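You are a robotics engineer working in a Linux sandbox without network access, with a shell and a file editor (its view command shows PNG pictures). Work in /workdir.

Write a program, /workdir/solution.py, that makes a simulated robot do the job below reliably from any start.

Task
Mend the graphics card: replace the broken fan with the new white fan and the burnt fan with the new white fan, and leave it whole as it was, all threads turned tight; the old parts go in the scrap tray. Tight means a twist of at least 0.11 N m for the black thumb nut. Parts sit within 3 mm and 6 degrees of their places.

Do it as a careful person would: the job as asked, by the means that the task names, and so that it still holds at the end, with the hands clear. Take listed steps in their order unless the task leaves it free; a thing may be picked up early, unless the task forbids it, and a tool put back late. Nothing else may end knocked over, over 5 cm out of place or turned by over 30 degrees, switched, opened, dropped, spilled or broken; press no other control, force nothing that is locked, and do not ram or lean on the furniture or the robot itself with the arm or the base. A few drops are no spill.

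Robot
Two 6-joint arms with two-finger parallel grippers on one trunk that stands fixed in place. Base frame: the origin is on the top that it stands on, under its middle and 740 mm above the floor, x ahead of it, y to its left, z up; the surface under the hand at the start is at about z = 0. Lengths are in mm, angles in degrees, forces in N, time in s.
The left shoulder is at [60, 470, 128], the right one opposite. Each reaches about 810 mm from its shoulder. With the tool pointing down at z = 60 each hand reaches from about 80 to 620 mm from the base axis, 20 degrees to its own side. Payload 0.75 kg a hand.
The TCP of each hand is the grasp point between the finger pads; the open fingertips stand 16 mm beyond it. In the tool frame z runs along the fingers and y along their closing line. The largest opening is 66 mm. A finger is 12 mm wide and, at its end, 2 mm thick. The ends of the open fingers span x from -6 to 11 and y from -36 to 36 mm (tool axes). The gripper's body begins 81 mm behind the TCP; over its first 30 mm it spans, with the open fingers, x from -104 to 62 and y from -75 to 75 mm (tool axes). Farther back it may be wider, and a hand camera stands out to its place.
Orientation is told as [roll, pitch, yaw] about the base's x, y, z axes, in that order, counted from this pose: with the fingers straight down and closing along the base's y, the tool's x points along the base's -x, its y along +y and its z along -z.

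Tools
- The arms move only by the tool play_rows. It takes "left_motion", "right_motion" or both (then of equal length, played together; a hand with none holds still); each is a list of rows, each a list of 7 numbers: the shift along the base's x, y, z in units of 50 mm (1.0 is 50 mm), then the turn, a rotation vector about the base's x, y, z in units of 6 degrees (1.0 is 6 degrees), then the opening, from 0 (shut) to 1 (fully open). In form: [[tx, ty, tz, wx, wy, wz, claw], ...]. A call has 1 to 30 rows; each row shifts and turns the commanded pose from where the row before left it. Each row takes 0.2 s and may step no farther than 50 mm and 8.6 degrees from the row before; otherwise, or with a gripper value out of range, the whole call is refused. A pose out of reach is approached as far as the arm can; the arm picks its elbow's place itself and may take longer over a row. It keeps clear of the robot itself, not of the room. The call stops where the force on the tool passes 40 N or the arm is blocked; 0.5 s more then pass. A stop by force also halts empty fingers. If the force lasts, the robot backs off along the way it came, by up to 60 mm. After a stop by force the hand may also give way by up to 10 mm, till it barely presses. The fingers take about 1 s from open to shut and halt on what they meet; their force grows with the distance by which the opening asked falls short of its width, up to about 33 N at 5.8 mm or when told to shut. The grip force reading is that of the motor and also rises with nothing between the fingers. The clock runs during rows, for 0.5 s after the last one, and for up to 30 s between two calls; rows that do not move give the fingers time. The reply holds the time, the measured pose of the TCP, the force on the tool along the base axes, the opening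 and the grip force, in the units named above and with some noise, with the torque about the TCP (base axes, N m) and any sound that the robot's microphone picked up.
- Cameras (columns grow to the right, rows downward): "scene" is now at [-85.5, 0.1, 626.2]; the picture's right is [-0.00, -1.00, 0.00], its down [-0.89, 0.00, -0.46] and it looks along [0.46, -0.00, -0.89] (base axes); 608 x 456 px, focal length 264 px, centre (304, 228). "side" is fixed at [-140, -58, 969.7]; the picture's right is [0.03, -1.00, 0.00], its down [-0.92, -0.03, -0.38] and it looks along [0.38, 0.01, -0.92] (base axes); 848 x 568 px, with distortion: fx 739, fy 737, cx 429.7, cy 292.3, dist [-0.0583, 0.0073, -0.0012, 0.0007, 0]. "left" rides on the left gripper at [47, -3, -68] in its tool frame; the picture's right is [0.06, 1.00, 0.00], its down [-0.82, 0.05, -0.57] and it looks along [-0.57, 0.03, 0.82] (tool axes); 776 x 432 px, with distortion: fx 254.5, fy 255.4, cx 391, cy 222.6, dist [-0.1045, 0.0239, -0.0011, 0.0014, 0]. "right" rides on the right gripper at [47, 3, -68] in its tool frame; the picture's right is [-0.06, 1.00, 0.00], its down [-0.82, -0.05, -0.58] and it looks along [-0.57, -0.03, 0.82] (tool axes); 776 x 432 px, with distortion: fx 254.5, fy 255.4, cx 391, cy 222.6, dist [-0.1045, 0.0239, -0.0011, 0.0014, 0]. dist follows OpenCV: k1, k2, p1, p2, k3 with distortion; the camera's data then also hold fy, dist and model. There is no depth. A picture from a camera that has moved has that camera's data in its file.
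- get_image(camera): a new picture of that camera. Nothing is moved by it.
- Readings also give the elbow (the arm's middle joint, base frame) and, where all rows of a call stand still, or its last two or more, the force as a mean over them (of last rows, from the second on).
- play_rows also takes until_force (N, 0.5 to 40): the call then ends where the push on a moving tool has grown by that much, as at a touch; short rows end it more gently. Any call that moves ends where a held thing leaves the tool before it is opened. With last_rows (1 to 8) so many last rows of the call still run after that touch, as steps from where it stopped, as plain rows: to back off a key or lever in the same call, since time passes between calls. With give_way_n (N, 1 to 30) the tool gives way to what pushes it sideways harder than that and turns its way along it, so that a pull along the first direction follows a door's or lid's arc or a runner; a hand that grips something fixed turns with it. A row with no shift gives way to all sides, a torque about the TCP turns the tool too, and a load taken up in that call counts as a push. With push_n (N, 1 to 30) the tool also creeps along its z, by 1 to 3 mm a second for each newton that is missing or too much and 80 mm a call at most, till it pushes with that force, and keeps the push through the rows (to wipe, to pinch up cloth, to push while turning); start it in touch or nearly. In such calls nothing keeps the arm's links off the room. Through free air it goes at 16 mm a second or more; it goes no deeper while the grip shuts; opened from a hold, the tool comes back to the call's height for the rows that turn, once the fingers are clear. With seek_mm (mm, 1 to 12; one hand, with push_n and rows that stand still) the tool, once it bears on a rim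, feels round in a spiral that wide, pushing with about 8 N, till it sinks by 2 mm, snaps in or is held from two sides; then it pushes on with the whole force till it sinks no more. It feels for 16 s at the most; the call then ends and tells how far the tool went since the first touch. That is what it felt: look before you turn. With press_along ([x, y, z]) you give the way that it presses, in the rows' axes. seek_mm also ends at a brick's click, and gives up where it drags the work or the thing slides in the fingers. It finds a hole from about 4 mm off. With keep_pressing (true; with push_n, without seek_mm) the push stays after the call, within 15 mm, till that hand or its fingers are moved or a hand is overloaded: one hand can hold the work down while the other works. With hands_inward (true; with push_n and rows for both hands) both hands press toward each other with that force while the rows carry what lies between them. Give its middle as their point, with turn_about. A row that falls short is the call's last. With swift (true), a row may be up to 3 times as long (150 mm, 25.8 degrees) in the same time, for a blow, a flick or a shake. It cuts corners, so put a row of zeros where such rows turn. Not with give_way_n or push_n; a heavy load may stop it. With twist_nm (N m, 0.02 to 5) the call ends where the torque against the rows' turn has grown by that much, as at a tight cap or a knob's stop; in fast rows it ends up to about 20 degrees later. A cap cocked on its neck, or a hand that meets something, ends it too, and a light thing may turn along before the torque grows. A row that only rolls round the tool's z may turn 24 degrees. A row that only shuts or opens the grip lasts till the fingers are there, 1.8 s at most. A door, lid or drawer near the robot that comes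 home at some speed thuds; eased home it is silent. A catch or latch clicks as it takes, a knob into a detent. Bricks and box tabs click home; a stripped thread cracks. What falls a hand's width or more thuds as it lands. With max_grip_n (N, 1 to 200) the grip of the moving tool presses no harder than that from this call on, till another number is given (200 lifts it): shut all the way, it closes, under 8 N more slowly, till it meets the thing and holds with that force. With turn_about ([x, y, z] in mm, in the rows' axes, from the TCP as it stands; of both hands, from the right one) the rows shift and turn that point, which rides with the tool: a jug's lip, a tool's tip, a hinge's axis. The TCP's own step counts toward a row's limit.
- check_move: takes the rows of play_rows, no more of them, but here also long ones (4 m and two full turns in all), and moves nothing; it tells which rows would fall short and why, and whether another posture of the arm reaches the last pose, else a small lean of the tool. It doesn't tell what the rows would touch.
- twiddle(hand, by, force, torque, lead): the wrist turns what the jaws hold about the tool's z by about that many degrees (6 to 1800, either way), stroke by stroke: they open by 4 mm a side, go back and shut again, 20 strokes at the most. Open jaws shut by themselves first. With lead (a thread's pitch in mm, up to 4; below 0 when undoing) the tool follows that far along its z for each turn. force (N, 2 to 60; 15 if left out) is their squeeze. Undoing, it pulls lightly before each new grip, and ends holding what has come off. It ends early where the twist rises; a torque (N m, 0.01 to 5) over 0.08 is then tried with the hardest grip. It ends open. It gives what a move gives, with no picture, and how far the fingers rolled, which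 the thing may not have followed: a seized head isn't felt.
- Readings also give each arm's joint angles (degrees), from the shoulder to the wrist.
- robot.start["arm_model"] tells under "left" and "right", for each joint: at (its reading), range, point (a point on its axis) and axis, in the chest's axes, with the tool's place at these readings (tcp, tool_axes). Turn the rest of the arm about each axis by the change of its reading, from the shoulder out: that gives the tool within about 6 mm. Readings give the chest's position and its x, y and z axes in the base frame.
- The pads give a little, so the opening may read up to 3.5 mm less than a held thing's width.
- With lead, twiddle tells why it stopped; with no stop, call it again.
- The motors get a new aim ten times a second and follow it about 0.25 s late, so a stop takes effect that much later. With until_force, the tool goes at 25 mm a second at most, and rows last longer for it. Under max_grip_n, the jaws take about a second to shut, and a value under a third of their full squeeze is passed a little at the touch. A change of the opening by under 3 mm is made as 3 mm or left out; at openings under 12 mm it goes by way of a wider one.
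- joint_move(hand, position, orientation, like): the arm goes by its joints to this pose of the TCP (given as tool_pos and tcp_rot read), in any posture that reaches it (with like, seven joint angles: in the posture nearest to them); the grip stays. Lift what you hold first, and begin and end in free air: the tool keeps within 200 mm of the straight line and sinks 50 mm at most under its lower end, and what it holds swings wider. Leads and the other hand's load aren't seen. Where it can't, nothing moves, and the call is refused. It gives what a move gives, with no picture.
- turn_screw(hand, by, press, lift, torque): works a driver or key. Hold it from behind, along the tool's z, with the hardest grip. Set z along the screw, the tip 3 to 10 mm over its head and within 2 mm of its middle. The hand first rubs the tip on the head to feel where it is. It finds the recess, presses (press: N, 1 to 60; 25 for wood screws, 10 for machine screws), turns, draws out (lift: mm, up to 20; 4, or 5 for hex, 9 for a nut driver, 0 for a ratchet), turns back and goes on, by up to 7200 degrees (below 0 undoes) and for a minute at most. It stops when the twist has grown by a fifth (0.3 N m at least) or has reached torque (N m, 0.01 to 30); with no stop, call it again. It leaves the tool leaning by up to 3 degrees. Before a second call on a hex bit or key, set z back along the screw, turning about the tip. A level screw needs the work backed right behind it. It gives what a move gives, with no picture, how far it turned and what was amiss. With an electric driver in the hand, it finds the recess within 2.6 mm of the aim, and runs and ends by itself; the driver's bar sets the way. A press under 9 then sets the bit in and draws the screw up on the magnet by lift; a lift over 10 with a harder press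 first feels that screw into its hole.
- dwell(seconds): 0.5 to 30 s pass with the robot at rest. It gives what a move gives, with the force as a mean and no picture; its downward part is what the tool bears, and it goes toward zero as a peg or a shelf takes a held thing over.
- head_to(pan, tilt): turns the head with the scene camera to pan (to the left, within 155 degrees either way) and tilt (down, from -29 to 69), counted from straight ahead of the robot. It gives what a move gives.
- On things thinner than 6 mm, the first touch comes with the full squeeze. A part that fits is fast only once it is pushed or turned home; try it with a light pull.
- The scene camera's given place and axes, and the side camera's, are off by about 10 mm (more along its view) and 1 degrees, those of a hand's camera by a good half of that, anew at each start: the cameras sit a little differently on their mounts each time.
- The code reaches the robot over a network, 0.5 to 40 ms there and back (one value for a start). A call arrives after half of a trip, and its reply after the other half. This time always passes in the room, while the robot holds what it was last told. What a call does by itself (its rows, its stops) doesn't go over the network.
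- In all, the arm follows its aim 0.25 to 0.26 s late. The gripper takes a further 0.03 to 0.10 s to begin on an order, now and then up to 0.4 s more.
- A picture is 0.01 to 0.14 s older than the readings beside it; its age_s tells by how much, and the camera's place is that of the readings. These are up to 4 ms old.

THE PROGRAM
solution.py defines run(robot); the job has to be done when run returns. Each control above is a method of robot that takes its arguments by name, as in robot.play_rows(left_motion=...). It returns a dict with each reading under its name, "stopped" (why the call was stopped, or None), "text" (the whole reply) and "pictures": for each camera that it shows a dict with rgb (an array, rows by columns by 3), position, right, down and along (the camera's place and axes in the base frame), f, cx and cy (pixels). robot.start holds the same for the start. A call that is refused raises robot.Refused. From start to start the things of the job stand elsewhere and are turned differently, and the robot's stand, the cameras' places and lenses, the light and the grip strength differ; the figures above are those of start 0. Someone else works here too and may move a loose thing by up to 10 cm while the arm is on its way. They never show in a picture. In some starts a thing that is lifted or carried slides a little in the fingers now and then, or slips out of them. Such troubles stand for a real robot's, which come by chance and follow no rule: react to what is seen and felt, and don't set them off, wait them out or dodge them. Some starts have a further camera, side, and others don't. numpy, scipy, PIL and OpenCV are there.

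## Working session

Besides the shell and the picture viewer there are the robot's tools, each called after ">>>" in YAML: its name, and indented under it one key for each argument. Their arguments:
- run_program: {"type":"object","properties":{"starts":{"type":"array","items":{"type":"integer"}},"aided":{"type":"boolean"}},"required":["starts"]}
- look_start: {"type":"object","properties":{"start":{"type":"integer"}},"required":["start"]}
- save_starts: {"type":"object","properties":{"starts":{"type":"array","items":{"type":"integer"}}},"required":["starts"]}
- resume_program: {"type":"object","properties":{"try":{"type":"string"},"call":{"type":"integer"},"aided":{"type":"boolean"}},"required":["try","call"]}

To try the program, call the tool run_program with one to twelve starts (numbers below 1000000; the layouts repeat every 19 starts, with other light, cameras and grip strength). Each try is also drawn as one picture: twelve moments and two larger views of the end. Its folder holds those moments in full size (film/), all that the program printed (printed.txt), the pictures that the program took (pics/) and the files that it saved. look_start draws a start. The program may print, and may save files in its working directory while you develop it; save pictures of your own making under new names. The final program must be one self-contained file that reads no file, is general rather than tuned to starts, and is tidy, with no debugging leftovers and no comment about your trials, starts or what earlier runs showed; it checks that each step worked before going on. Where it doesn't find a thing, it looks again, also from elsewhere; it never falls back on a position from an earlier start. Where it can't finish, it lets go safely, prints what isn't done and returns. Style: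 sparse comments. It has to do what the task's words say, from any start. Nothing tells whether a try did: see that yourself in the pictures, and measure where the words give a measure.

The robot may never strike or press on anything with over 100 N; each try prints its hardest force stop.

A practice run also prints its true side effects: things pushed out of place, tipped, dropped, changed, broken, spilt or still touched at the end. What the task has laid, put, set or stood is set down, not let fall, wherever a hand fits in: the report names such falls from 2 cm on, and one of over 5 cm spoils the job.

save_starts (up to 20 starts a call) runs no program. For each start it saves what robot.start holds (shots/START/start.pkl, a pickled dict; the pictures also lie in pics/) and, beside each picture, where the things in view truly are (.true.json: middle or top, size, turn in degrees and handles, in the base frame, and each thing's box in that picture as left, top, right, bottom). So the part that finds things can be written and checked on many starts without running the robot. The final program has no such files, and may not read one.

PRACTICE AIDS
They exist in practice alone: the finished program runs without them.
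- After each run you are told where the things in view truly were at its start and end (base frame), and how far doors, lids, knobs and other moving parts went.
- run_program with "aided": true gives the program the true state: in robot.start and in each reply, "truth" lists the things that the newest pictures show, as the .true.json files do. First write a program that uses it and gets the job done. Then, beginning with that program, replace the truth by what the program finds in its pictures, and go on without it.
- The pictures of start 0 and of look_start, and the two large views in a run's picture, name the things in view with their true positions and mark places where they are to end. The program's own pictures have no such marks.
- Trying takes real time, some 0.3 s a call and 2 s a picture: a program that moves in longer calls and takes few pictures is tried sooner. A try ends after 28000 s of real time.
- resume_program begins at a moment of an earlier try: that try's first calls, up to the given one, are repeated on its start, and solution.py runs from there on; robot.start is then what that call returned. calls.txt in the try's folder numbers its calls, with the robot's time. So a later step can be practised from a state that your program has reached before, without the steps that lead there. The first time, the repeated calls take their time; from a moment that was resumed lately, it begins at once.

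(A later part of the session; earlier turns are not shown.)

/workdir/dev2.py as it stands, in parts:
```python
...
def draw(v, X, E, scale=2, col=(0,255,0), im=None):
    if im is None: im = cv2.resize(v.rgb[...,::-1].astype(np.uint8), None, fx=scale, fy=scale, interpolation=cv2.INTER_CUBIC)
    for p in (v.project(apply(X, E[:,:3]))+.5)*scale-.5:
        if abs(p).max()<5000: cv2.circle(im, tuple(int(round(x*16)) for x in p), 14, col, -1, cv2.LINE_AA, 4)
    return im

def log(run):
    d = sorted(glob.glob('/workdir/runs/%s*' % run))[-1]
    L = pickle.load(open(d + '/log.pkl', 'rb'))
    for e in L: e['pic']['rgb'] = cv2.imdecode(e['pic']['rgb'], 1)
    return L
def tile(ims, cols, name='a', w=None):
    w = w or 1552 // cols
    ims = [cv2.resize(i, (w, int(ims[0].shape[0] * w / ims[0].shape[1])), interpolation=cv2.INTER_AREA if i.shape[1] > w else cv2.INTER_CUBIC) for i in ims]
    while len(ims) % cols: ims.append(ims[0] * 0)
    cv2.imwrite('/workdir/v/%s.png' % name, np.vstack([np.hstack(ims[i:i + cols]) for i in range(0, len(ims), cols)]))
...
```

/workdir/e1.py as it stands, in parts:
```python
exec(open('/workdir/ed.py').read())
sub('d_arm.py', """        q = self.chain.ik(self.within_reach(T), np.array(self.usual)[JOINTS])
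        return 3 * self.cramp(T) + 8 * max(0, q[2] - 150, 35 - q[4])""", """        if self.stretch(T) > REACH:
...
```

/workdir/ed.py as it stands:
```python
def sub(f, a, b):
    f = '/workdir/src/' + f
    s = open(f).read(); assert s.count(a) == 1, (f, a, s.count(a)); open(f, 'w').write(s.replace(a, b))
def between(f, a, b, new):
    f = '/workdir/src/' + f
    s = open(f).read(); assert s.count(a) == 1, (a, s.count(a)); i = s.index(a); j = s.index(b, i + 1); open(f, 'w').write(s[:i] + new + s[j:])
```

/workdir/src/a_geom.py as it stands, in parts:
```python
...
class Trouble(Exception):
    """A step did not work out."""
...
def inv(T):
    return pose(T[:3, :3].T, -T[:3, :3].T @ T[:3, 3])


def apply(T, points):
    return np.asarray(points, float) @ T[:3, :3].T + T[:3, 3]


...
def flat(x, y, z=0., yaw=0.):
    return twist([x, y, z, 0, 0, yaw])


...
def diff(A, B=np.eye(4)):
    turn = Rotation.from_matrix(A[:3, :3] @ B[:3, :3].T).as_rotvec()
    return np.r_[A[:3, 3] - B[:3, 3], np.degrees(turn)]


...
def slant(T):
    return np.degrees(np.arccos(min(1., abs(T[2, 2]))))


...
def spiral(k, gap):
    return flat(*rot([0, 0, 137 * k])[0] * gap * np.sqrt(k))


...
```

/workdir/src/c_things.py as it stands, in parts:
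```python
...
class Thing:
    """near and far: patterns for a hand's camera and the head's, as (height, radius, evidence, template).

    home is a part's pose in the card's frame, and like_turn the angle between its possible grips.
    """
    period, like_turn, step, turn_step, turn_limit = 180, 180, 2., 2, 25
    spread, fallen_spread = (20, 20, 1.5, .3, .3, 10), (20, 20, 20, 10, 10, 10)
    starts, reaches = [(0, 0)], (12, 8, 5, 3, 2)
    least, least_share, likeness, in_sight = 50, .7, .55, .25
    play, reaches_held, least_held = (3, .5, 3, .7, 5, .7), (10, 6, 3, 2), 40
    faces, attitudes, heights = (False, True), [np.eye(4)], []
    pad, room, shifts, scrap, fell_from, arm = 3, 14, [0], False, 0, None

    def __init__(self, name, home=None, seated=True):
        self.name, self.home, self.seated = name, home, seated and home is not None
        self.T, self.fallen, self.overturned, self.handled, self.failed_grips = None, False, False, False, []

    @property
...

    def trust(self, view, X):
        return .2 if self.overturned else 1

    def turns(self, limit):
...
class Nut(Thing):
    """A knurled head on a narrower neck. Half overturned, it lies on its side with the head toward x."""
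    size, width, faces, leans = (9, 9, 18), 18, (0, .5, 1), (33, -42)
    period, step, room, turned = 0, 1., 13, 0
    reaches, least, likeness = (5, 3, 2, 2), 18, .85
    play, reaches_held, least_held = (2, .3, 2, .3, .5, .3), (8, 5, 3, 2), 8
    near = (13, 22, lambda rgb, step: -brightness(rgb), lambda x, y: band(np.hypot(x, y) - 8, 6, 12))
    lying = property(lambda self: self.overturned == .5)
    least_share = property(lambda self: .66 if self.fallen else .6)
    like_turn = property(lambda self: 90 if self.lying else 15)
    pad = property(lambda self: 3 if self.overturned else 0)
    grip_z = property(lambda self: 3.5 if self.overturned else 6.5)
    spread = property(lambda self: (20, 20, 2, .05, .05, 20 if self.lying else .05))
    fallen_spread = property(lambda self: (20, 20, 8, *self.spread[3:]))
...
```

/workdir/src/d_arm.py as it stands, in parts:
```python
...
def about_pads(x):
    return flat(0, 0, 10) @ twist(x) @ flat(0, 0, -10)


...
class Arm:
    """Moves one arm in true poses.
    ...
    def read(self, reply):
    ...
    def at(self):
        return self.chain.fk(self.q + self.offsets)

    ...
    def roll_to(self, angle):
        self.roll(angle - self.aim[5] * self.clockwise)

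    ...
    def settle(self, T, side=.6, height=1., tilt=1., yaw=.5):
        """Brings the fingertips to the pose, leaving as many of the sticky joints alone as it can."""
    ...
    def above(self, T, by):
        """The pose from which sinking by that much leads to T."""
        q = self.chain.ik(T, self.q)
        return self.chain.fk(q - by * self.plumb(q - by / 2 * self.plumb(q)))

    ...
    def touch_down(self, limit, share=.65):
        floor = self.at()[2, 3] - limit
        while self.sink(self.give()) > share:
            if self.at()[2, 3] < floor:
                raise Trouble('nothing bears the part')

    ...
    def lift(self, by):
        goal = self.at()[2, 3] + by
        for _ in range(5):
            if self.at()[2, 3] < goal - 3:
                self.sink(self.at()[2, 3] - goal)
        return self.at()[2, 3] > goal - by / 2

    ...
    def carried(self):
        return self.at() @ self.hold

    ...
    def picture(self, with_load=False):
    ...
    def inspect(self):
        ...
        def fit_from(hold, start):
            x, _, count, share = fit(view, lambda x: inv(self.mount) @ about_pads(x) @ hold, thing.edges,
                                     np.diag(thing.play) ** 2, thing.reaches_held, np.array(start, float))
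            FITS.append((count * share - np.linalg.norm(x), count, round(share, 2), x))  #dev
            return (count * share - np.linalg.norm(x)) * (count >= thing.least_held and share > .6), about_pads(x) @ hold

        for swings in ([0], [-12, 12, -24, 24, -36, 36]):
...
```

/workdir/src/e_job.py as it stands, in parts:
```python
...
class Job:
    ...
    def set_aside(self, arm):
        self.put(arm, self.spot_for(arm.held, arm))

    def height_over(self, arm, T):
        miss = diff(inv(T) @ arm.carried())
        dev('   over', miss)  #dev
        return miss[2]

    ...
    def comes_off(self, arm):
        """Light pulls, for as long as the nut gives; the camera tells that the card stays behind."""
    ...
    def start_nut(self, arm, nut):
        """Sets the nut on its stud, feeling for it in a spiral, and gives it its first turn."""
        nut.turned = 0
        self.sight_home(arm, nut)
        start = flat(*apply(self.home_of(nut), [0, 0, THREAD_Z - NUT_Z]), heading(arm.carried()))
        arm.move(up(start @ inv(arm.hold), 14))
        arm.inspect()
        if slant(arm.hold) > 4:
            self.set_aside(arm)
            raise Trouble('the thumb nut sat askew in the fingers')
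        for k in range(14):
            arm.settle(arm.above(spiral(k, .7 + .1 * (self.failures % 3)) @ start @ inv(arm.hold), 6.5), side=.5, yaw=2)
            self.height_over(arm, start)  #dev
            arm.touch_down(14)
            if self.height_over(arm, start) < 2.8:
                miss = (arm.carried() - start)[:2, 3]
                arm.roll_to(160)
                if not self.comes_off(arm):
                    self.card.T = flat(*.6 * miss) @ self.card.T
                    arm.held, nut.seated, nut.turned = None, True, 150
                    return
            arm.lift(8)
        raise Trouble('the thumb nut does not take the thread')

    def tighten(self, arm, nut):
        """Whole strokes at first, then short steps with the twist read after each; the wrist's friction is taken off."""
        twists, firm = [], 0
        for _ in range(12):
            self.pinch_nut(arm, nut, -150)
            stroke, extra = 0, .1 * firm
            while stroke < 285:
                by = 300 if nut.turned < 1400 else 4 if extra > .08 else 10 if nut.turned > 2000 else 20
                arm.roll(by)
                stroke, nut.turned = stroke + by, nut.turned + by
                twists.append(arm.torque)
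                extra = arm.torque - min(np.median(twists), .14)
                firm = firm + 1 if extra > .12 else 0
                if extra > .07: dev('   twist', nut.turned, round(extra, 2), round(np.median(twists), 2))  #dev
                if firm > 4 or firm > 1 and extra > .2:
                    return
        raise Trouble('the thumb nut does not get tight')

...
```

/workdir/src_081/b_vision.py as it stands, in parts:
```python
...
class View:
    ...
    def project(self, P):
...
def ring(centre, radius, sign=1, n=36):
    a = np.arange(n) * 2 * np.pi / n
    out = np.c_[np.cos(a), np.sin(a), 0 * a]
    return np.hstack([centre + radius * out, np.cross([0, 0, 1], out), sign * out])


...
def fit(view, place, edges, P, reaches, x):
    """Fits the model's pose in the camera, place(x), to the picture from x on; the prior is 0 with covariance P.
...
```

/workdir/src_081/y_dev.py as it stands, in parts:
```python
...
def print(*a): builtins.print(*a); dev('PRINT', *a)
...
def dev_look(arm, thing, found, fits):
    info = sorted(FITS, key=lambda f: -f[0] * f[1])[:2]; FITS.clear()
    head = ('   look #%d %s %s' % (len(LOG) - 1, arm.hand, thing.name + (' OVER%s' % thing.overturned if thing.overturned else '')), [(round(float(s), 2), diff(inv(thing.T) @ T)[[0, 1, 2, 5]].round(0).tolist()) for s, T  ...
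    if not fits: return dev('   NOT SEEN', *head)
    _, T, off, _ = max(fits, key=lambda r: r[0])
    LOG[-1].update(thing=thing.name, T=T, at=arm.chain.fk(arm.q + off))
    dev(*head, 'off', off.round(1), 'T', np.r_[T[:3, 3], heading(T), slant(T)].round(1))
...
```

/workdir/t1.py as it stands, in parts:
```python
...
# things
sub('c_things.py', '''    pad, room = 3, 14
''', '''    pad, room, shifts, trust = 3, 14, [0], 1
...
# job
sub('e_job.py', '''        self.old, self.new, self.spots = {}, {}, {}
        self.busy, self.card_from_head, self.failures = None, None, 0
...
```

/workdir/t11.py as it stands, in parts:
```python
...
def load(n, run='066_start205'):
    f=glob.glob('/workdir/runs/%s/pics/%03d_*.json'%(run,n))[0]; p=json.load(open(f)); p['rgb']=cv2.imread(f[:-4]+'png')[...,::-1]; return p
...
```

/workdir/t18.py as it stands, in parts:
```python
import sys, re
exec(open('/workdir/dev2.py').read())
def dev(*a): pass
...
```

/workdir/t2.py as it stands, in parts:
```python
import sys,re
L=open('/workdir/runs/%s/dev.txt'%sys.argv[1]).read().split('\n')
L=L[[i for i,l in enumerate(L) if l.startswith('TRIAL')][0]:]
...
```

View /workdir/v/a.png

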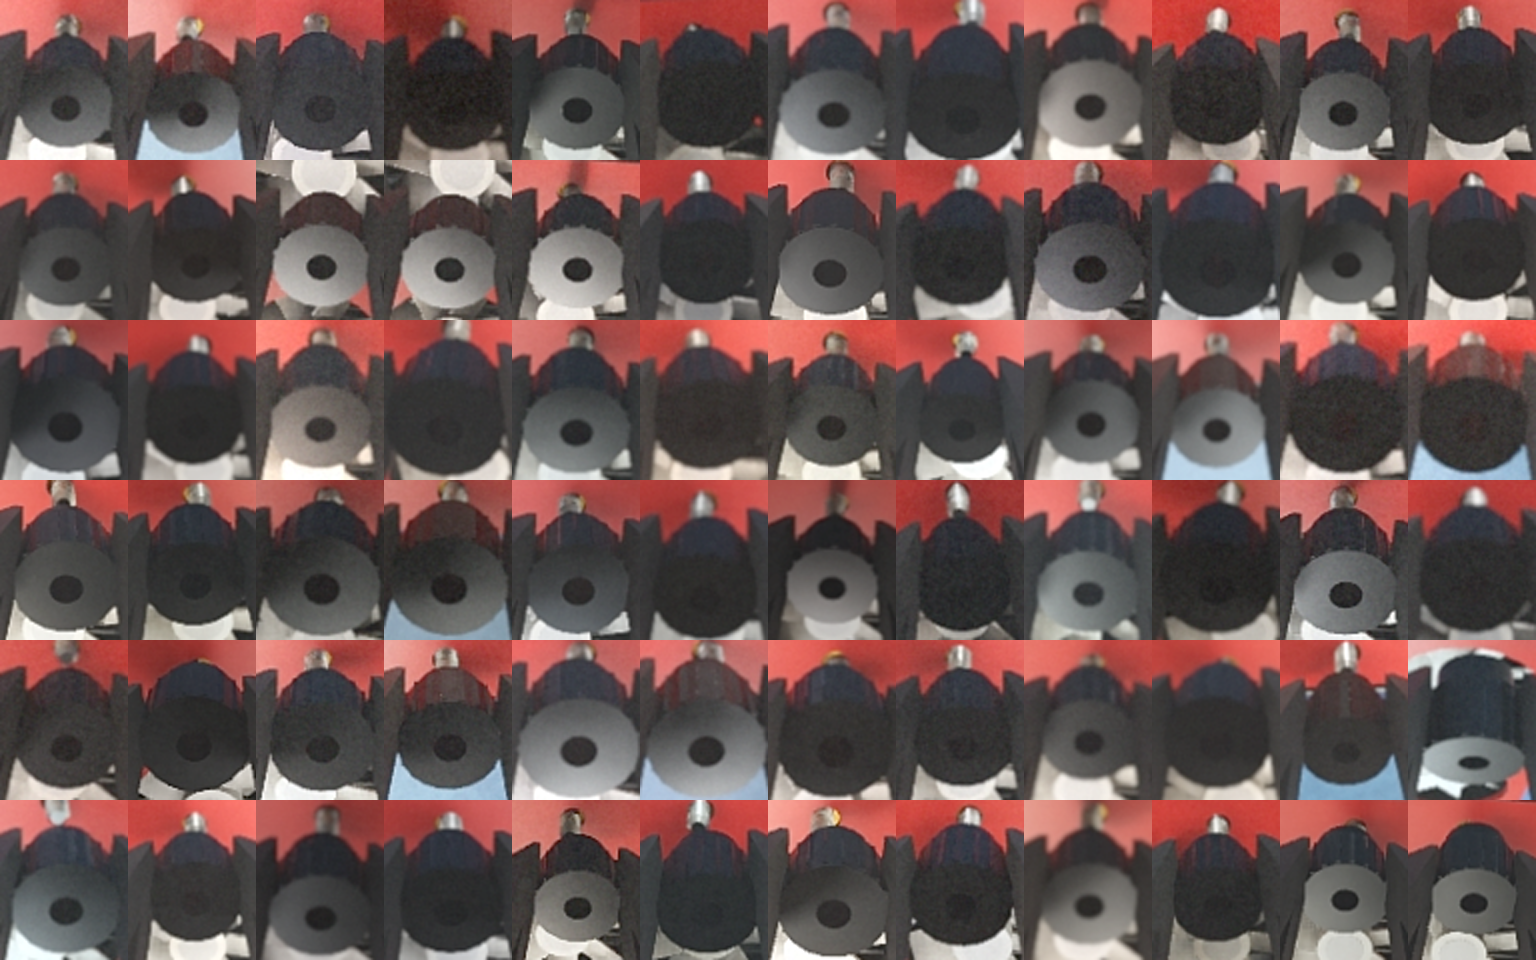

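```bash
cd /workdir && cat > /tmp/v.py <<'E'
exec(open('/workdir/dev2.py').read())
import re
FITS=[]
def dev(*a): pass
H=pickle.load(open('held_nuts.pkl','rb'))
def tries(e):
    T=open('runs/%s/dev.txt'%e['run']).read().split('\n')
    k=[j for j,l in enumerate(T) if l.startswith('   look #%d '%(e['i']-1))][0]
    n=0;last=None
    for l in T[k+1:]:
        if l.startswith('   over'): n+=1; last=np.array(re.findall(r'-?\d+\.?\d*',l),float)
        if l.startswith(('   pull','PRINT')): break
    return n//2,last
def insp(e,r):
    a=Arm.__new__(Arm); a.mount,a.hold,a.width=e['M'],e['hold'],e['w']; a.held=Nut('n'); a.snap=lambda:View(e['pic'])
    v=a.picture(True); th=a.held
    edges=th.edges if not r else lambda view,X: th.edges(view,X)+[(-view.rgb.mean(2),ring([0,0,18],r,n=16))]
    res=[]
    for dx in (0,-3,3):
        for dz in (0,4):
            x,_,c,s=fit(v,lambda x: inv(a.mount)@about_pads(x)@a.hold,edges,np.diag(th.play)**2,th.reaches_held,np.array([dx,0,dz,0,0,0.]))
            res.append((c*s-np.linalg.norm(x),c,s,x))
    return max(res,key=lambda r:r[0])
for e in H:
    n,last=tries(e); o=insp(e,0); w=insp(e,2.7)
    e['o'],e['w2'],e['n']=o,w,n
    if n!=1 or abs(o[3]-w[3]).max()>.6: print(e['run'],e['i'],'tries',n,'miss',None if last is None else last[:3],'| old',o[1],round(o[2],2),o[3][[0,2]],'| new',w[1],round(w[2],2),w[3][[0,2]])
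print('first try',sum(e['n']==1 for e in H),len(H))
for k in ('o','w2'):
    X=np.array([e[k][3][[0,2]] for e in H if e['n']]); print(k,X.mean(0),X.std(0),'min share',min(e[k][2] for e in H))
E
python3 /tmp/v.py
```

```text
077_start200 79 tries 8 miss [-1.89 -0.8   0.41] | old 23 0.92 [-2.56  0.83] | new 39 0.95 [-2.65  0.87]
077_start203 71 tries 8 miss [-1.82 -0.63  0.97] | old 23 0.96 [-1.01  1.02] | new 40 0.98 [-1.04  1.  ]
077_start205 74 tries 3 miss [-1.51  0.31  1.21] | old 21 0.88 [-1.6  1.5] | new 38 0.95 [-1.52  1.27]
077_start205 81 tries 2 miss [-0.32 -0.19  0.19] | old 21 0.81 [-0.62  1.5 ] | new 21 0.5 [-0.62  1.5 ]
077_start209 86 tries 4 miss [-1.55 -0.73 -0.02] | old 24 1.0 [-0.57  0.81] | new 27 0.68 [-0.59  0.82]
077_start54 83 tries 2 miss [-1.71 -0.32  0.64] | old 26 1.0 [-0.59  1.4 ] | new 30 0.71 [-0.61  1.39]
077_start55 72 tries 3 miss [-1.47  0.08  0.32] | old 24 0.96 [-0.9   0.91] | new 39 0.95 [-0.99  0.98]
077_start56 78 tries 0 miss None | old 20 0.71 [-1.09  1.55] | new 35 0.8 [-1.09  1.51]
077_start56 86 tries 1 miss [-0.89  0.51  1.71] | old 11 0.42 [-1.32  0.71] | new 28 0.64 [-1.58  1.41]
077_start58 72 tries 8 miss [-1.43 -0.86  0.57] | old 26 0.87 [-0.85  1.78] | new 43 0.93 [-0.82  1.64]
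077_start59 74 tries 3 miss [-1.26 -0.46  0.01] | old 27 1.0 [-0.45  0.89] | new 43 1.0 [-0.45  0.8 ]
080_start61 74 tries 1 miss [-0.34  0.99  0.98] | old 24 0.92 [-1.53  3.27] | new 35 0.83 [-1.16  2.25]
080_start63 93 tries 4 miss [-1.41  0.75  0.28] | old 23 0.96 [-1.85  1.27] | new 33 0.82 [-1.85  1.2 ]
080_start64 78 tries 3 miss [-0.69  0.35  2.72] | old 26 1.0 [-1.95  2.25] | new 41 0.98 [-2.09  2.39]
080_start66 74 tries 1 miss [-0.31  0.38  1.31] | old 22 0.85 [-0.89  1.62] | new 38 0.9 [-0.77  1.01]
080_start66 81 tries 2 miss [-1.93  0.15  0.79] | old 26 1.0 [-0.34  1.72] | new 35 0.83 [-0.32  1.62]
080_start68 89 tries 3 miss [-1.59 -0.76  1.33] | old 23 0.88 [-1.38  0.78] | new 39 0.93 [-1.39  0.6 ]
080_start70 82 tries 3 miss [-0.7  -0.99 -0.2 ] | old 23 0.88 [-1.62  1.41] | new 37 0.88 [-1.59  1.27]
080_start71 85 tries 1 miss [-0.79 -0.25  1.12] | old 24 0.83 [-1.69  2.03] | new 38 0.9 [-1.45  1.35]
080_start71 93 tries 7 miss [-0.99  0.61 -0.26] | old 26 0.93 [-0.55  1.22] | new 26 0.59 [-0.55  1.22]
081_start162 75 tries 3 miss [-1.17 -0.1   0.84] | old 25 0.89 [-0.83  1.13] | new 40 0.91 [-0.83  1.03]
081_start162 82 tries 3 miss [-1.06  0.03  0.13] | old 29 1.0 [-0.85  1.56] | new 45 1.0 [-0.91  1.55]
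081_start73 80 tries 4 miss [-1.45 -0.57 -0.21] | old 26 1.0 [-1.1   1.92] | new 32 0.76 [-1.1   1.89]
081_start74 72 tries 8 miss [-1.79  0.04  0.91] | old 24 1.0 [-0.28  2.79] | new 35 0.85 [-0.34  2.76]
081_start75 79 tries 0 miss None | old 24 0.86 [-1.31  1.3 ] | new 34 0.79 [-1.32  1.29]
081_start75 85 tries 0 miss None | old 19 0.63 [-0.32  1.82] | new 35 0.76 [-0.23  1.46]
081_start76 79 tries 7 miss [-1.38  0.64 -0.41] | old 26 1.0 [-1.15  1.33] | new 29 0.69 [-1.14  1.27]
081_start77 89 tries 12 miss [-2.44 -1.32  0.32] | old 22 0.85 [-1.71  1.32] | new 22 0.52 [-1.71  1.32]
081_start78 76 tries 8 miss [-1.53 -1.21  0.79] | old 25 0.89 [-1.38  1.28] | new 41 0.93 [-1.37  1.18]
081_start80 82 tries 14 miss [1.75 2.66 6.58] | old 19 0.73 [1.06 1.49] | new 28 0.67 [1.45 0.34]
081_start80 85 tries 7 miss [ 5.39 -0.22  2.55] | old 15 0.68 [ 3.03 -1.27] | new 19 0.49 [ 3.07 -1.4 ]
081_start80 92 tries 2 miss [-1.58  0.04 -0.2 ] | old 23 0.88 [-1.03  1.58] | new 27 0.64 [-1.04  1.53]
081_start81 85 tries 2 miss [-0.85  0.24 -0.41] | old 27 0.9 [-0.24  0.82] | new 27 0.59 [-0.23  0.82]
first try 46 75
o [-1.04  1.52] [0.85 0.67] min share 0.4230769230769231
w2 [-1.04  1.44] [0.87 0.67] min share 0.48717948717948717
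```

```bash
cd /workdir && cat > /tmp/v2.py <<'E'
src=open('/tmp/v.py').read().split('for e in H:')[0]
exec(src)
R=[]
for e in H:
    n,last=tries(e)
    if n and last[2]<2.8 and 'start80' not in e['run']:
        m=e['hold'][:3,:3]@np.r_[last[:2],0]; x=insp(e,2.7)[3]
        R.append([n,m[0],m[1],last[2],x[0],x[2],e['h']=='left'])
R=np.array(R); print(len(R),'mean',R.mean(0),'sd',R.std(0))
print('first', R[R[:,0]==1].mean(0), R[R[:,0]==1].std(0)); print('later',R[R[:,0]>1].mean(0),R[R[:,0]>1].std(0))
print(np.corrcoef(R[:,1:].T).round(2))
e=[e for e in H if 'start80' in e['run']][0]
a=Arm.__new__(Arm); a.mount,a.hold,a.width=e['M'],e['hold'],e['w']; a.held=th=Nut('n'); a.snap=lambda:View(e['pic'])
v=a.picture(True); print(diff(e['M']), diff(e['hold']), e['w'])
edges=lambda view,X: th.edges(view,X)+[(-view.rgb.mean(2),ring([0,0,18],2.7,n=16))]
ims=[]
for dx,dz,re_ in ((0,0,(8,5,3,2)),(-3,4,(8,5,3,2)),(-3,4,(3,2,2)),(-2,2,(3,2,2)),(-3,2,(3,2,2)),(-1,4,(3,2,2))):
    x,_,c,s=fit(v,lambda x: inv(a.mount)@about_pads(x)@a.hold,edges,np.diag(th.play)**2,re_,np.array([dx,0,dz,0,0,0.])); print(dx,dz,x,c,s)
    X=inv(a.mount)@about_pads(x)@a.hold
    raw=cv2.resize(gam(e['pic']['rgb'][...,::-1].copy(),.6)*(.6+.4*v.free[...,None]),None,fx=5,fy=5,interpolation=cv2.INTER_CUBIC).clip(0,255).astype(np.uint8)
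    im=draw(v,X,np.vstack([E for _,E in edges(v,X)]),5,im=raw)
    c=(v.project(apply(inv(e['M'])@e['hold'],[[0,0,9]]))[0]*5).astype(int)
    ims.append(im[c[1]-220:c[1]+200,c[0]-200:c[0]+200])
tile(ims,3,w=400)
E
python3 /tmp/v2.py; grep -n mount runs/081_start80/dev.txt
```

```text
69 mean [ 2.26  0.73 -0.06  0.46 -1.13  1.49  0.59] sd [2.38 0.71 0.61 0.76 0.67 0.58 0.49]
first [ 1.    0.39  0.05  0.46 -1.16  1.58  0.61] [0.   0.55 0.61 0.79 0.69 0.6  0.49]
later [ 4.78  1.39 -0.26  0.47 -1.07  1.32  0.57] [2.73 0.46 0.57 0.69 0.61 0.5  0.5 ]
[[ 1.   -0.22  0.11  0.03 -0.14  0.12]
 [-0.22  1.    0.21  0.07  0.22  0.27]
 [ 0.11  0.21  1.   -0.38  0.14  0.35]
 [ 0.03  0.07 -0.38  1.   -0.21 -0.28]
 [-0.14  0.22  0.14 -0.21  1.    0.15]
 [ 0.12  0.27  0.35 -0.28  0.15  1.  ]]
[ 51.91  -4.08 -79.01 -27.8  -26.86  82.92] [  -0.02    0.     21.5    -0.   -179.38   -0.  ] 15.6
0 0 [ 1.45 -0.17  0.34 -0.04  0.14  0.  ] 28 0.6666666666666666
-3 4 [ 1.45 -0.17  0.32 -0.04  0.14  0.  ] 28 0.6666666666666666
-3 4 [ 1.45 -0.17  0.33 -0.04  0.14  0.  ] 28 0.6666666666666666
-2 2 [ 1.45 -0.17  0.33 -0.04  0.14  0.  ] 28 0.6666666666666666
-3 2 [ 1.47 -0.14  0.19 -0.02  0.15  0.  ] 30 0.7142857142857143
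-1 4 [ 1.45 -0.17  0.33 -0.04  0.14  0.  ] 28 0.6666666666666666
3:   mount left [-0.71  1.46 -9.96 -0.17 -0.13 -0.77] 0.953125
6:   mount right [ 4.69  6.92 -7.7   0.89  0.03 -0.37] 0.9609375
```

View /workdir/v/a.png

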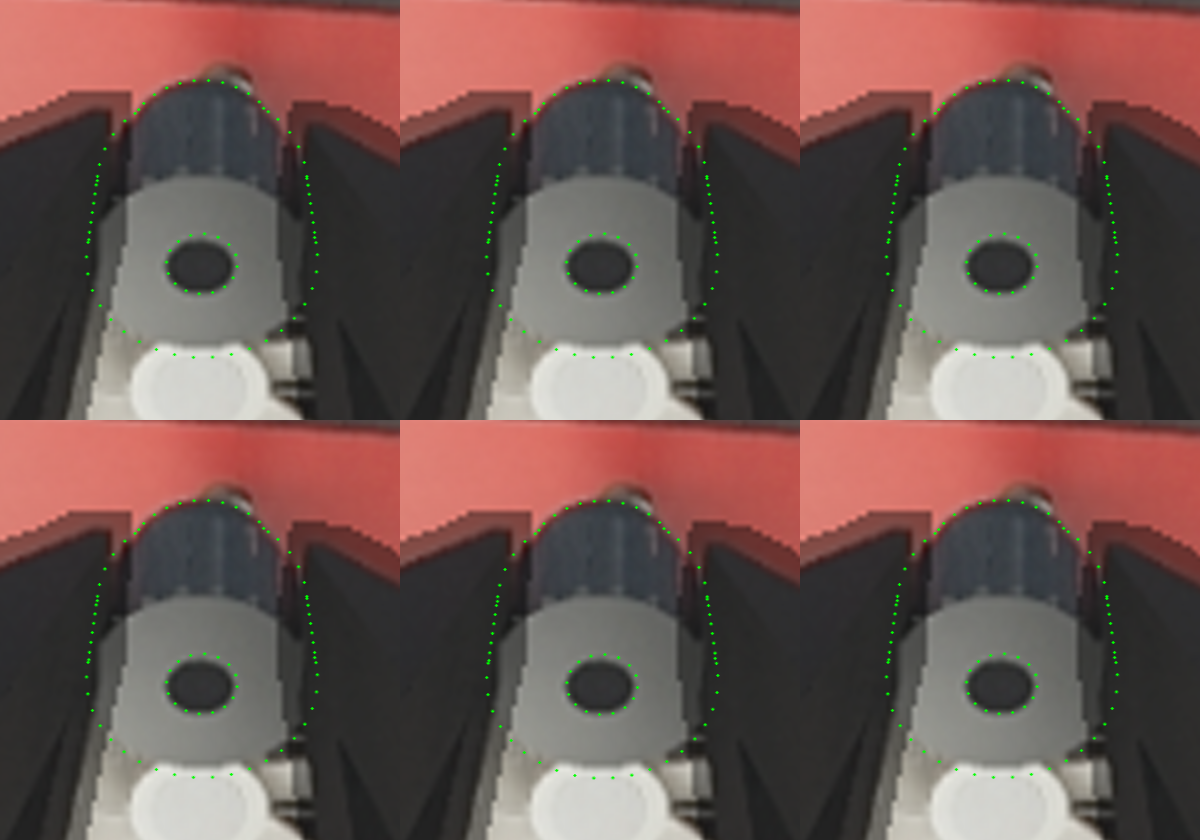

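```bash
cd /workdir && cat > /tmp/v2.py <<'E'
src=open('/tmp/v.py').read().split('for e in H:')[0]
exec(src)
def insp2(e,sw,r=2.6):
    a=Arm.__new__(Arm); a.mount,a.hold,a.width=e['M'],e['hold'],e['w']; a.held=th=Nut('n'); a.snap=lambda:View(e['pic'])
    v=a.picture(True)
    edges=lambda view,X: th.edges(view,X)+[(-view.rgb.mean(2),ring([0,0,18],r,n=16))]
    res=[]
    for dx in (0,-3,3):
        for dz in (0,4):
            x,P,c,s=fit(v,lambda x: inv(a.mount)@about_pads(x)@a.hold,edges,np.diag([2,.3,2,.3,sw,.3])**2,th.reaches_held,np.array([dx,0,dz,0,0,0.]))
            res.append((c*s-np.linalg.norm(x[:3]),c,s,x,np.sqrt(np.diag(P))))
    return max(res,key=lambda r:r[0])
R=[]
for e in H:
    n,last=tries(e)
    if not n: continue
    o=insp(e,0); w=insp2(e,6)
    # neck shift (tool x) between the old and new estimate
    no=(about_pads(o[3])@e['hold'])[:3,3]; nw=(about_pads(w[3])@e['hold'])[:3,3]
    m=e['hold'][:3,:3]@np.r_[last[:2],0]
    if 'start80' in e['run'] or abs(w[3][4])>4: print(e['run'],e['i'],n,m[:2],w[1],round(w[2],2),w[3],w[4][[0,2,4]],nw-no)
    if 'start80' not in e['run']: R.append([n,m[0],m[0]+(nw-no)[0],last[2],last[2]-(nw-no)[2],w[3][0],w[3][2],w[3][4],w[2]])
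R=np.array(R); print('n, miss old, miss new, z old, z new, x, z, swing, share'); print(R.mean(0)); print(R.std(0)); print(R.min(0)); print(R.max(0))
E
python3 /tmp/v2.py
```

```text
081_start80 82 14 [-1.75  2.66] 34 0.81 [ 0.58 -0.18  1.69 -0.07  2.62  0.  ] [0.54 0.99 1.03] [ 0.05 -0.12  0.19]
081_start80 85 7 [-5.39 -0.22] 34 0.83 [ 1.22 -0.12  0.05  0.    8.37 -0.  ] [0.52 0.96 1.06] [ 0.04 -0.02  1.03]
081_start80 92 2 [1.58 0.04] 26 0.63 [-1.04 -0.02  1.52  0.03  0.06  0.  ] [0.55 0.91 1.58] [ 0.02  0.04 -0.06]
n, miss old, miss new, z old, z new, x, z, swing, share
[ 2.26  0.73  0.79  0.46  0.63 -1.07  1.4   0.01  0.81]
[2.38 0.71 0.72 0.76 0.82 0.7  0.72 1.04 0.16]
[ 1.   -0.88 -0.89 -1.32 -0.7  -2.84  0.04 -3.24  0.5 ]
[12.    2.44  2.8   2.77  2.74  0.84  3.53  2.6   1.  ]
```

```bash
cd /workdir && cat > /tmp/v3.py <<'E'
exec(open('/workdir/dev2.py').read())
L=log('081_start80')
for i in (79,80,81,82,83,84,85,86,87,90,91,92,93):
    e=L[i]; t=[x for x in e['truth'] or [] if 'nut' in x['name']]
    print(i,e.get('thing'),e['held'],'tips',apply(e['at'],[0,0,15]).round(1),'nut est',None if not e['held'] else apply(e['at']@e['hold'],[0,0,9]).round(1),[(x.get('centre'),x.get('tilt')) for x in t], e['w'])
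E
python3 /tmp/v3.py; grep -c "settle 11" runs/080*/dev.txt runs/081*/dev.txt | tr '\n' ' '; sed -n 335,345p runs/081_start80/dev.txt | cut -c1-120
```

```text
79 thumb nut None tips [ 98.9 173.4  36.1] nut est None [([106.0, 164.0, 9.0], 0), ([99.0, -229.0, 9.0], 0)] 30.9
80 graphics card thumb nut tips [132.4 -26.2 135.3] nut est [132.4 -26.3 137.8] [([140.0, -27.0, 132.0], 6), ([99.0, -229.0, 9.0], 0)] 15.6
81 graphics card thumb nut tips [127.   26.9  96.4] nut est [127.   26.8  98.9] [([135.0, 26.0, 93.0], 6), ([99.0, -229.0, 9.0], 0)] 15.6
82 None thumb nut tips [125.8  69.3  89.2] nut est [125.8  69.2  91.6] [([134.0, 68.0, 85.0], 6), ([99.0, -229.0, 9.0], 0)] 15.6
83 graphics card thumb nut tips [131.7 -22.1 128.8] nut est [131.7 -21.2 129.8] [([140.0, -20.0, 126.0], 13), ([99.0, -229.0, 9.0], 0)] 15.6
84 graphics card thumb nut tips [130.2  27.7  96.3] nut est [130.1  28.6  97.3] [([139.0, 29.0, 94.0], 12), ([99.0, -229.0, 9.0], 0)] 15.6
85 None thumb nut tips [130.   67.7  88.3] nut est [129.9  68.6  89.3] [([138.0, 69.0, 86.0], 12), ([99.0, -229.0, 9.0], 0)] 15.6
86 None thumb nut tips [126.   70.5  68.9] nut est [128.6  67.3  70.8] [([137.0, 68.0, 77.0], 0), ([99.0, -229.0, 9.0], 0)] 15.9
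87 None thumb nut tips [125.9  70.5  69. ] nut est [128.5  67.2  70.9] [([137.0, 68.0, 77.0], 0), ([99.0, -229.0, 9.0], 0)] 15.9
90 graphics card thumb nut tips [129.7 -38.8 132.5] nut est [129.7 -38.1 135.2] [([137.0, 68.0, 72.0], 0), ([133.0, -35.0, 134.0], 0)] 15.9
91 graphics card thumb nut tips [132.5 -88.   99.5] nut est [132.5 -87.3 102.1] [([137.0, 68.0, 72.0], 0), ([136.0, -84.0, 101.0], 1)] 15.9
92 None thumb nut tips [ 133.  -130.2   88.6] nut est [ 133.  -129.4   91.2] [([137.0, 68.0, 72.0], 0), ([137.0, -126.0, 90.0], 1)] 15.9
93 None thumb nut tips [ 134.5 -130.4   75.4] nut est [ 134.6 -132.1   76.5] [([137.0, 68.0, 72.0], 0), ([138.0, -130.0, 77.0], 0)] 15.6
runs/080_start61/dev.txt:0 runs/080_start62/dev.txt:0 runs/080_start63/dev.txt:3 runs/080_start64/dev.txt:0 runs/080_start65/dev.txt:0 runs/080_start66/dev.txt:1 runs/080_start67/dev.txt:0 runs/080_start68/dev.txt:0 runs/080_start69/dev.txt:0 runs/080_start70/dev.txt:1 runs/080_start71/dev.txt:0 runs/080_start72/dev.txt:0 runs/081_start162/dev.txt:0 runs/081_start181/dev.txt:0 runs/081_start73/dev.txt:0 runs/081_start74/dev.txt:0 runs/081_start75/dev.txt:0 runs/081_start76/dev.txt:0 runs/081_start77/dev.txt:0 runs/081_start78/dev.txt:1 runs/081_start79/dev.txt:1 runs/081_start80/dev.txt:17 runs/081_start81/dev.txt:0 runs/081_start86/dev.txt:0    follow 0.7
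   follow -0.54
   settle 0 [ 0.32 -0.47 -0.75 -0.03 -0.87  0.  ]
   follow 0.74
   follow -0.5
   settle 3 [ 0.11  0.29 -0.02  0.22 -0.74 -0.11]
   follow 0.25
   follow -0.25
   settle 3 [-0.3   0.   -0.02  0.17 -0.61 -0.29]
   follow 0.08
   follow -0.08
```

```bash
cd /workdir && sed -i 's/np.diag(\[2,.3,2,.3,sw,.3\])/np.diag([3,.3,3.5,.3,sw,.3])/; s/c\*s-np.linalg.norm(x\[:3\])/c*s-np.linalg.norm(x)/; s/r=2.6/r=2.55/' /tmp/v2.py && python3 /tmp/v2.py
```

```text
081_start80 82 14 [-1.75  2.66] 33 0.8 [ 0.52 -0.16  1.81 -0.07  2.62  0.  ] [0.63 1.15 1.11] [-0.01 -0.1   0.3 ]
081_start80 85 7 [-5.39 -0.22] 36 0.88 [ 1.61 -0.15 -0.71 -0.    7.68 -0.  ] [0.56 1.03 1.09] [ 0.28 -0.05  0.31]
081_start80 92 2 [1.58 0.04] 27 0.64 [-1.41 -0.09  2.11  0.04  0.97  0.  ] [0.6  0.99 1.69] [-0.17 -0.02  0.54]
n, miss old, miss new, z old, z new, x, z, swing, share
[ 2.26  0.73  0.67  0.46  0.31 -1.27  1.72  0.4   0.81]
[2.38 0.71 0.73 0.76 0.84 0.75 0.82 1.06 0.16]
[ 1.   -0.88 -0.93 -1.32 -1.16 -3.05 -0.53 -1.71  0.5 ]
[12.    2.44  2.52  2.77  2.98  0.68  4.1   3.9   1.  ]
```

```bash
cd /workdir && cat > /tmp/e.py <<'E'
exec(open('/workdir/ed.py').read())
sub('c_things.py', "play, reaches_held, least_held = (3, .5, 3, .7, 5, .7), (10, 6, 3, 2), 40", "play, reaches_held, least_held, share_held = (3, .5, 3, .7, 5, .7), (10, 6, 3, 2), 40, .6")
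sub('c_things.py', "play, reaches_held, least_held = (2, .3, 2, .3, .5, .3), (8, 5, 3, 2), 8", "play, reaches_held, least_held, share_held = (2, .3, 2, .3, 5, .3), (8, 5, 3, 2), 8, .45")
sub('c_things.py', """    def trust(self, view, X):
        return .2 if self.overturned else 1
""", """    def edges_held(self, view, X):
        return self.edges(view, X)

    def trust(self, view, X):
        return .2 if self.overturned else 1
""")
sub('c_things.py', """    def trust(self, view, X):
        \"\"\"How black it is""", """    def edges_held(self, view, X):
        \"\"\"Where the top is glossy its outline fades, but the bore stands out.\"\"\"
        return self.edges(view, X) + [(-view.rgb.mean(2), ring([0, 0, 18], 2.6, n=16))] * (not self.overturned)

    def trust(self, view, X):
        \"\"\"How black it is""")
sub('d_arm.py', "about_pads(x) @ hold, thing.edges,\n", "about_pads(x) @ hold, thing.edges_held,\n")
sub('d_arm.py', """            return (count * share - np.linalg.norm(x)) * (count >= thing.least_held and share > .6), about_pads(x) @ hold
""", """            sound = count >= thing.least_held and share > thing.share_held
            return (count * share - np.linalg.norm(x)) * sound, about_pads(x) @ hold
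""")
between('e_job.py', "        if slant(arm.hold) > 4:", "    def tighten(self", '''        aim, askew = flat(*arm.at()[:2, 0]) @ start, slant(arm.hold) > 5
        for k in range(0 if askew else 12):
            arm.settle(arm.above(spiral(k, .7 + .1 * (self.failures % 3)) @ aim @ inv(arm.hold), 6.5), side=.5, yaw=2)
            self.height_over(arm, start)  #dev
            arm.touch_down(14)
            if self.height_over(arm, start) < 2.8:
                miss = (arm.carried() - start)[:2, 3]
                arm.roll_to(160)
                if not self.comes_off(arm):
                    self.card.T = flat(*.6 * miss) @ self.card.T
                    arm.held, nut.seated, nut.turned = None, True, 150
                    return
            arm.lift(8)
        self.set_aside(arm)
        raise Trouble('the thumb nut ' + ('sat askew in the fingers' if askew else 'does not take the thread'))

''')
E
python3 /tmp/e.py; python3 build.py; grep -n "def start_nut" -A26 src/e_job.py
```

```text
572:    def start_nut(self, arm, nut):
573-        """Sets the nut on its stud, feeling for it in a spiral, and gives it its first turn."""
574-        nut.turned = 0
575-        self.sight_home(arm, nut)
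576-        start = flat(*apply(self.home_of(nut), [0, 0, THREAD_Z - NUT_Z]), heading(arm.carried()))
577-        arm.move(up(start @ inv(arm.hold), 14))
578-        arm.inspect()
579-        aim, askew = flat(*arm.at()[:2, 0]) @ start, slant(arm.hold) > 5
580-        for k in range(0 if askew else 12):
581-            arm.settle(arm.above(spiral(k, .7 + .1 * (self.failures % 3)) @ aim @ inv(arm.hold), 6.5), side=.5, yaw=2)
582-            self.height_over(arm, start)  #dev
583-            arm.touch_down(14)
584-            if self.height_over(arm, start) < 2.8:
585-                miss = (arm.carried() - start)[:2, 3]
586-                arm.roll_to(160)
587-                if not self.comes_off(arm):
588-                    self.card.T = flat(*.6 * miss) @ self.card.T
589-                    arm.held, nut.seated, nut.turned = None, True, 150
590-                    return
591-            arm.lift(8)
592-        self.set_aside(arm)
593-        raise Trouble('the thumb nut ' + ('sat askew in the fingers' if askew else 'does not take the thread'))
594-
595-    def tighten(self, arm, nut):
596-        """Whole strokes at first, then short steps with the twist read after each; the wrist's friction is taken off."""
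597-        twists, firm = [], 0
598-        for _ in range(12):
```

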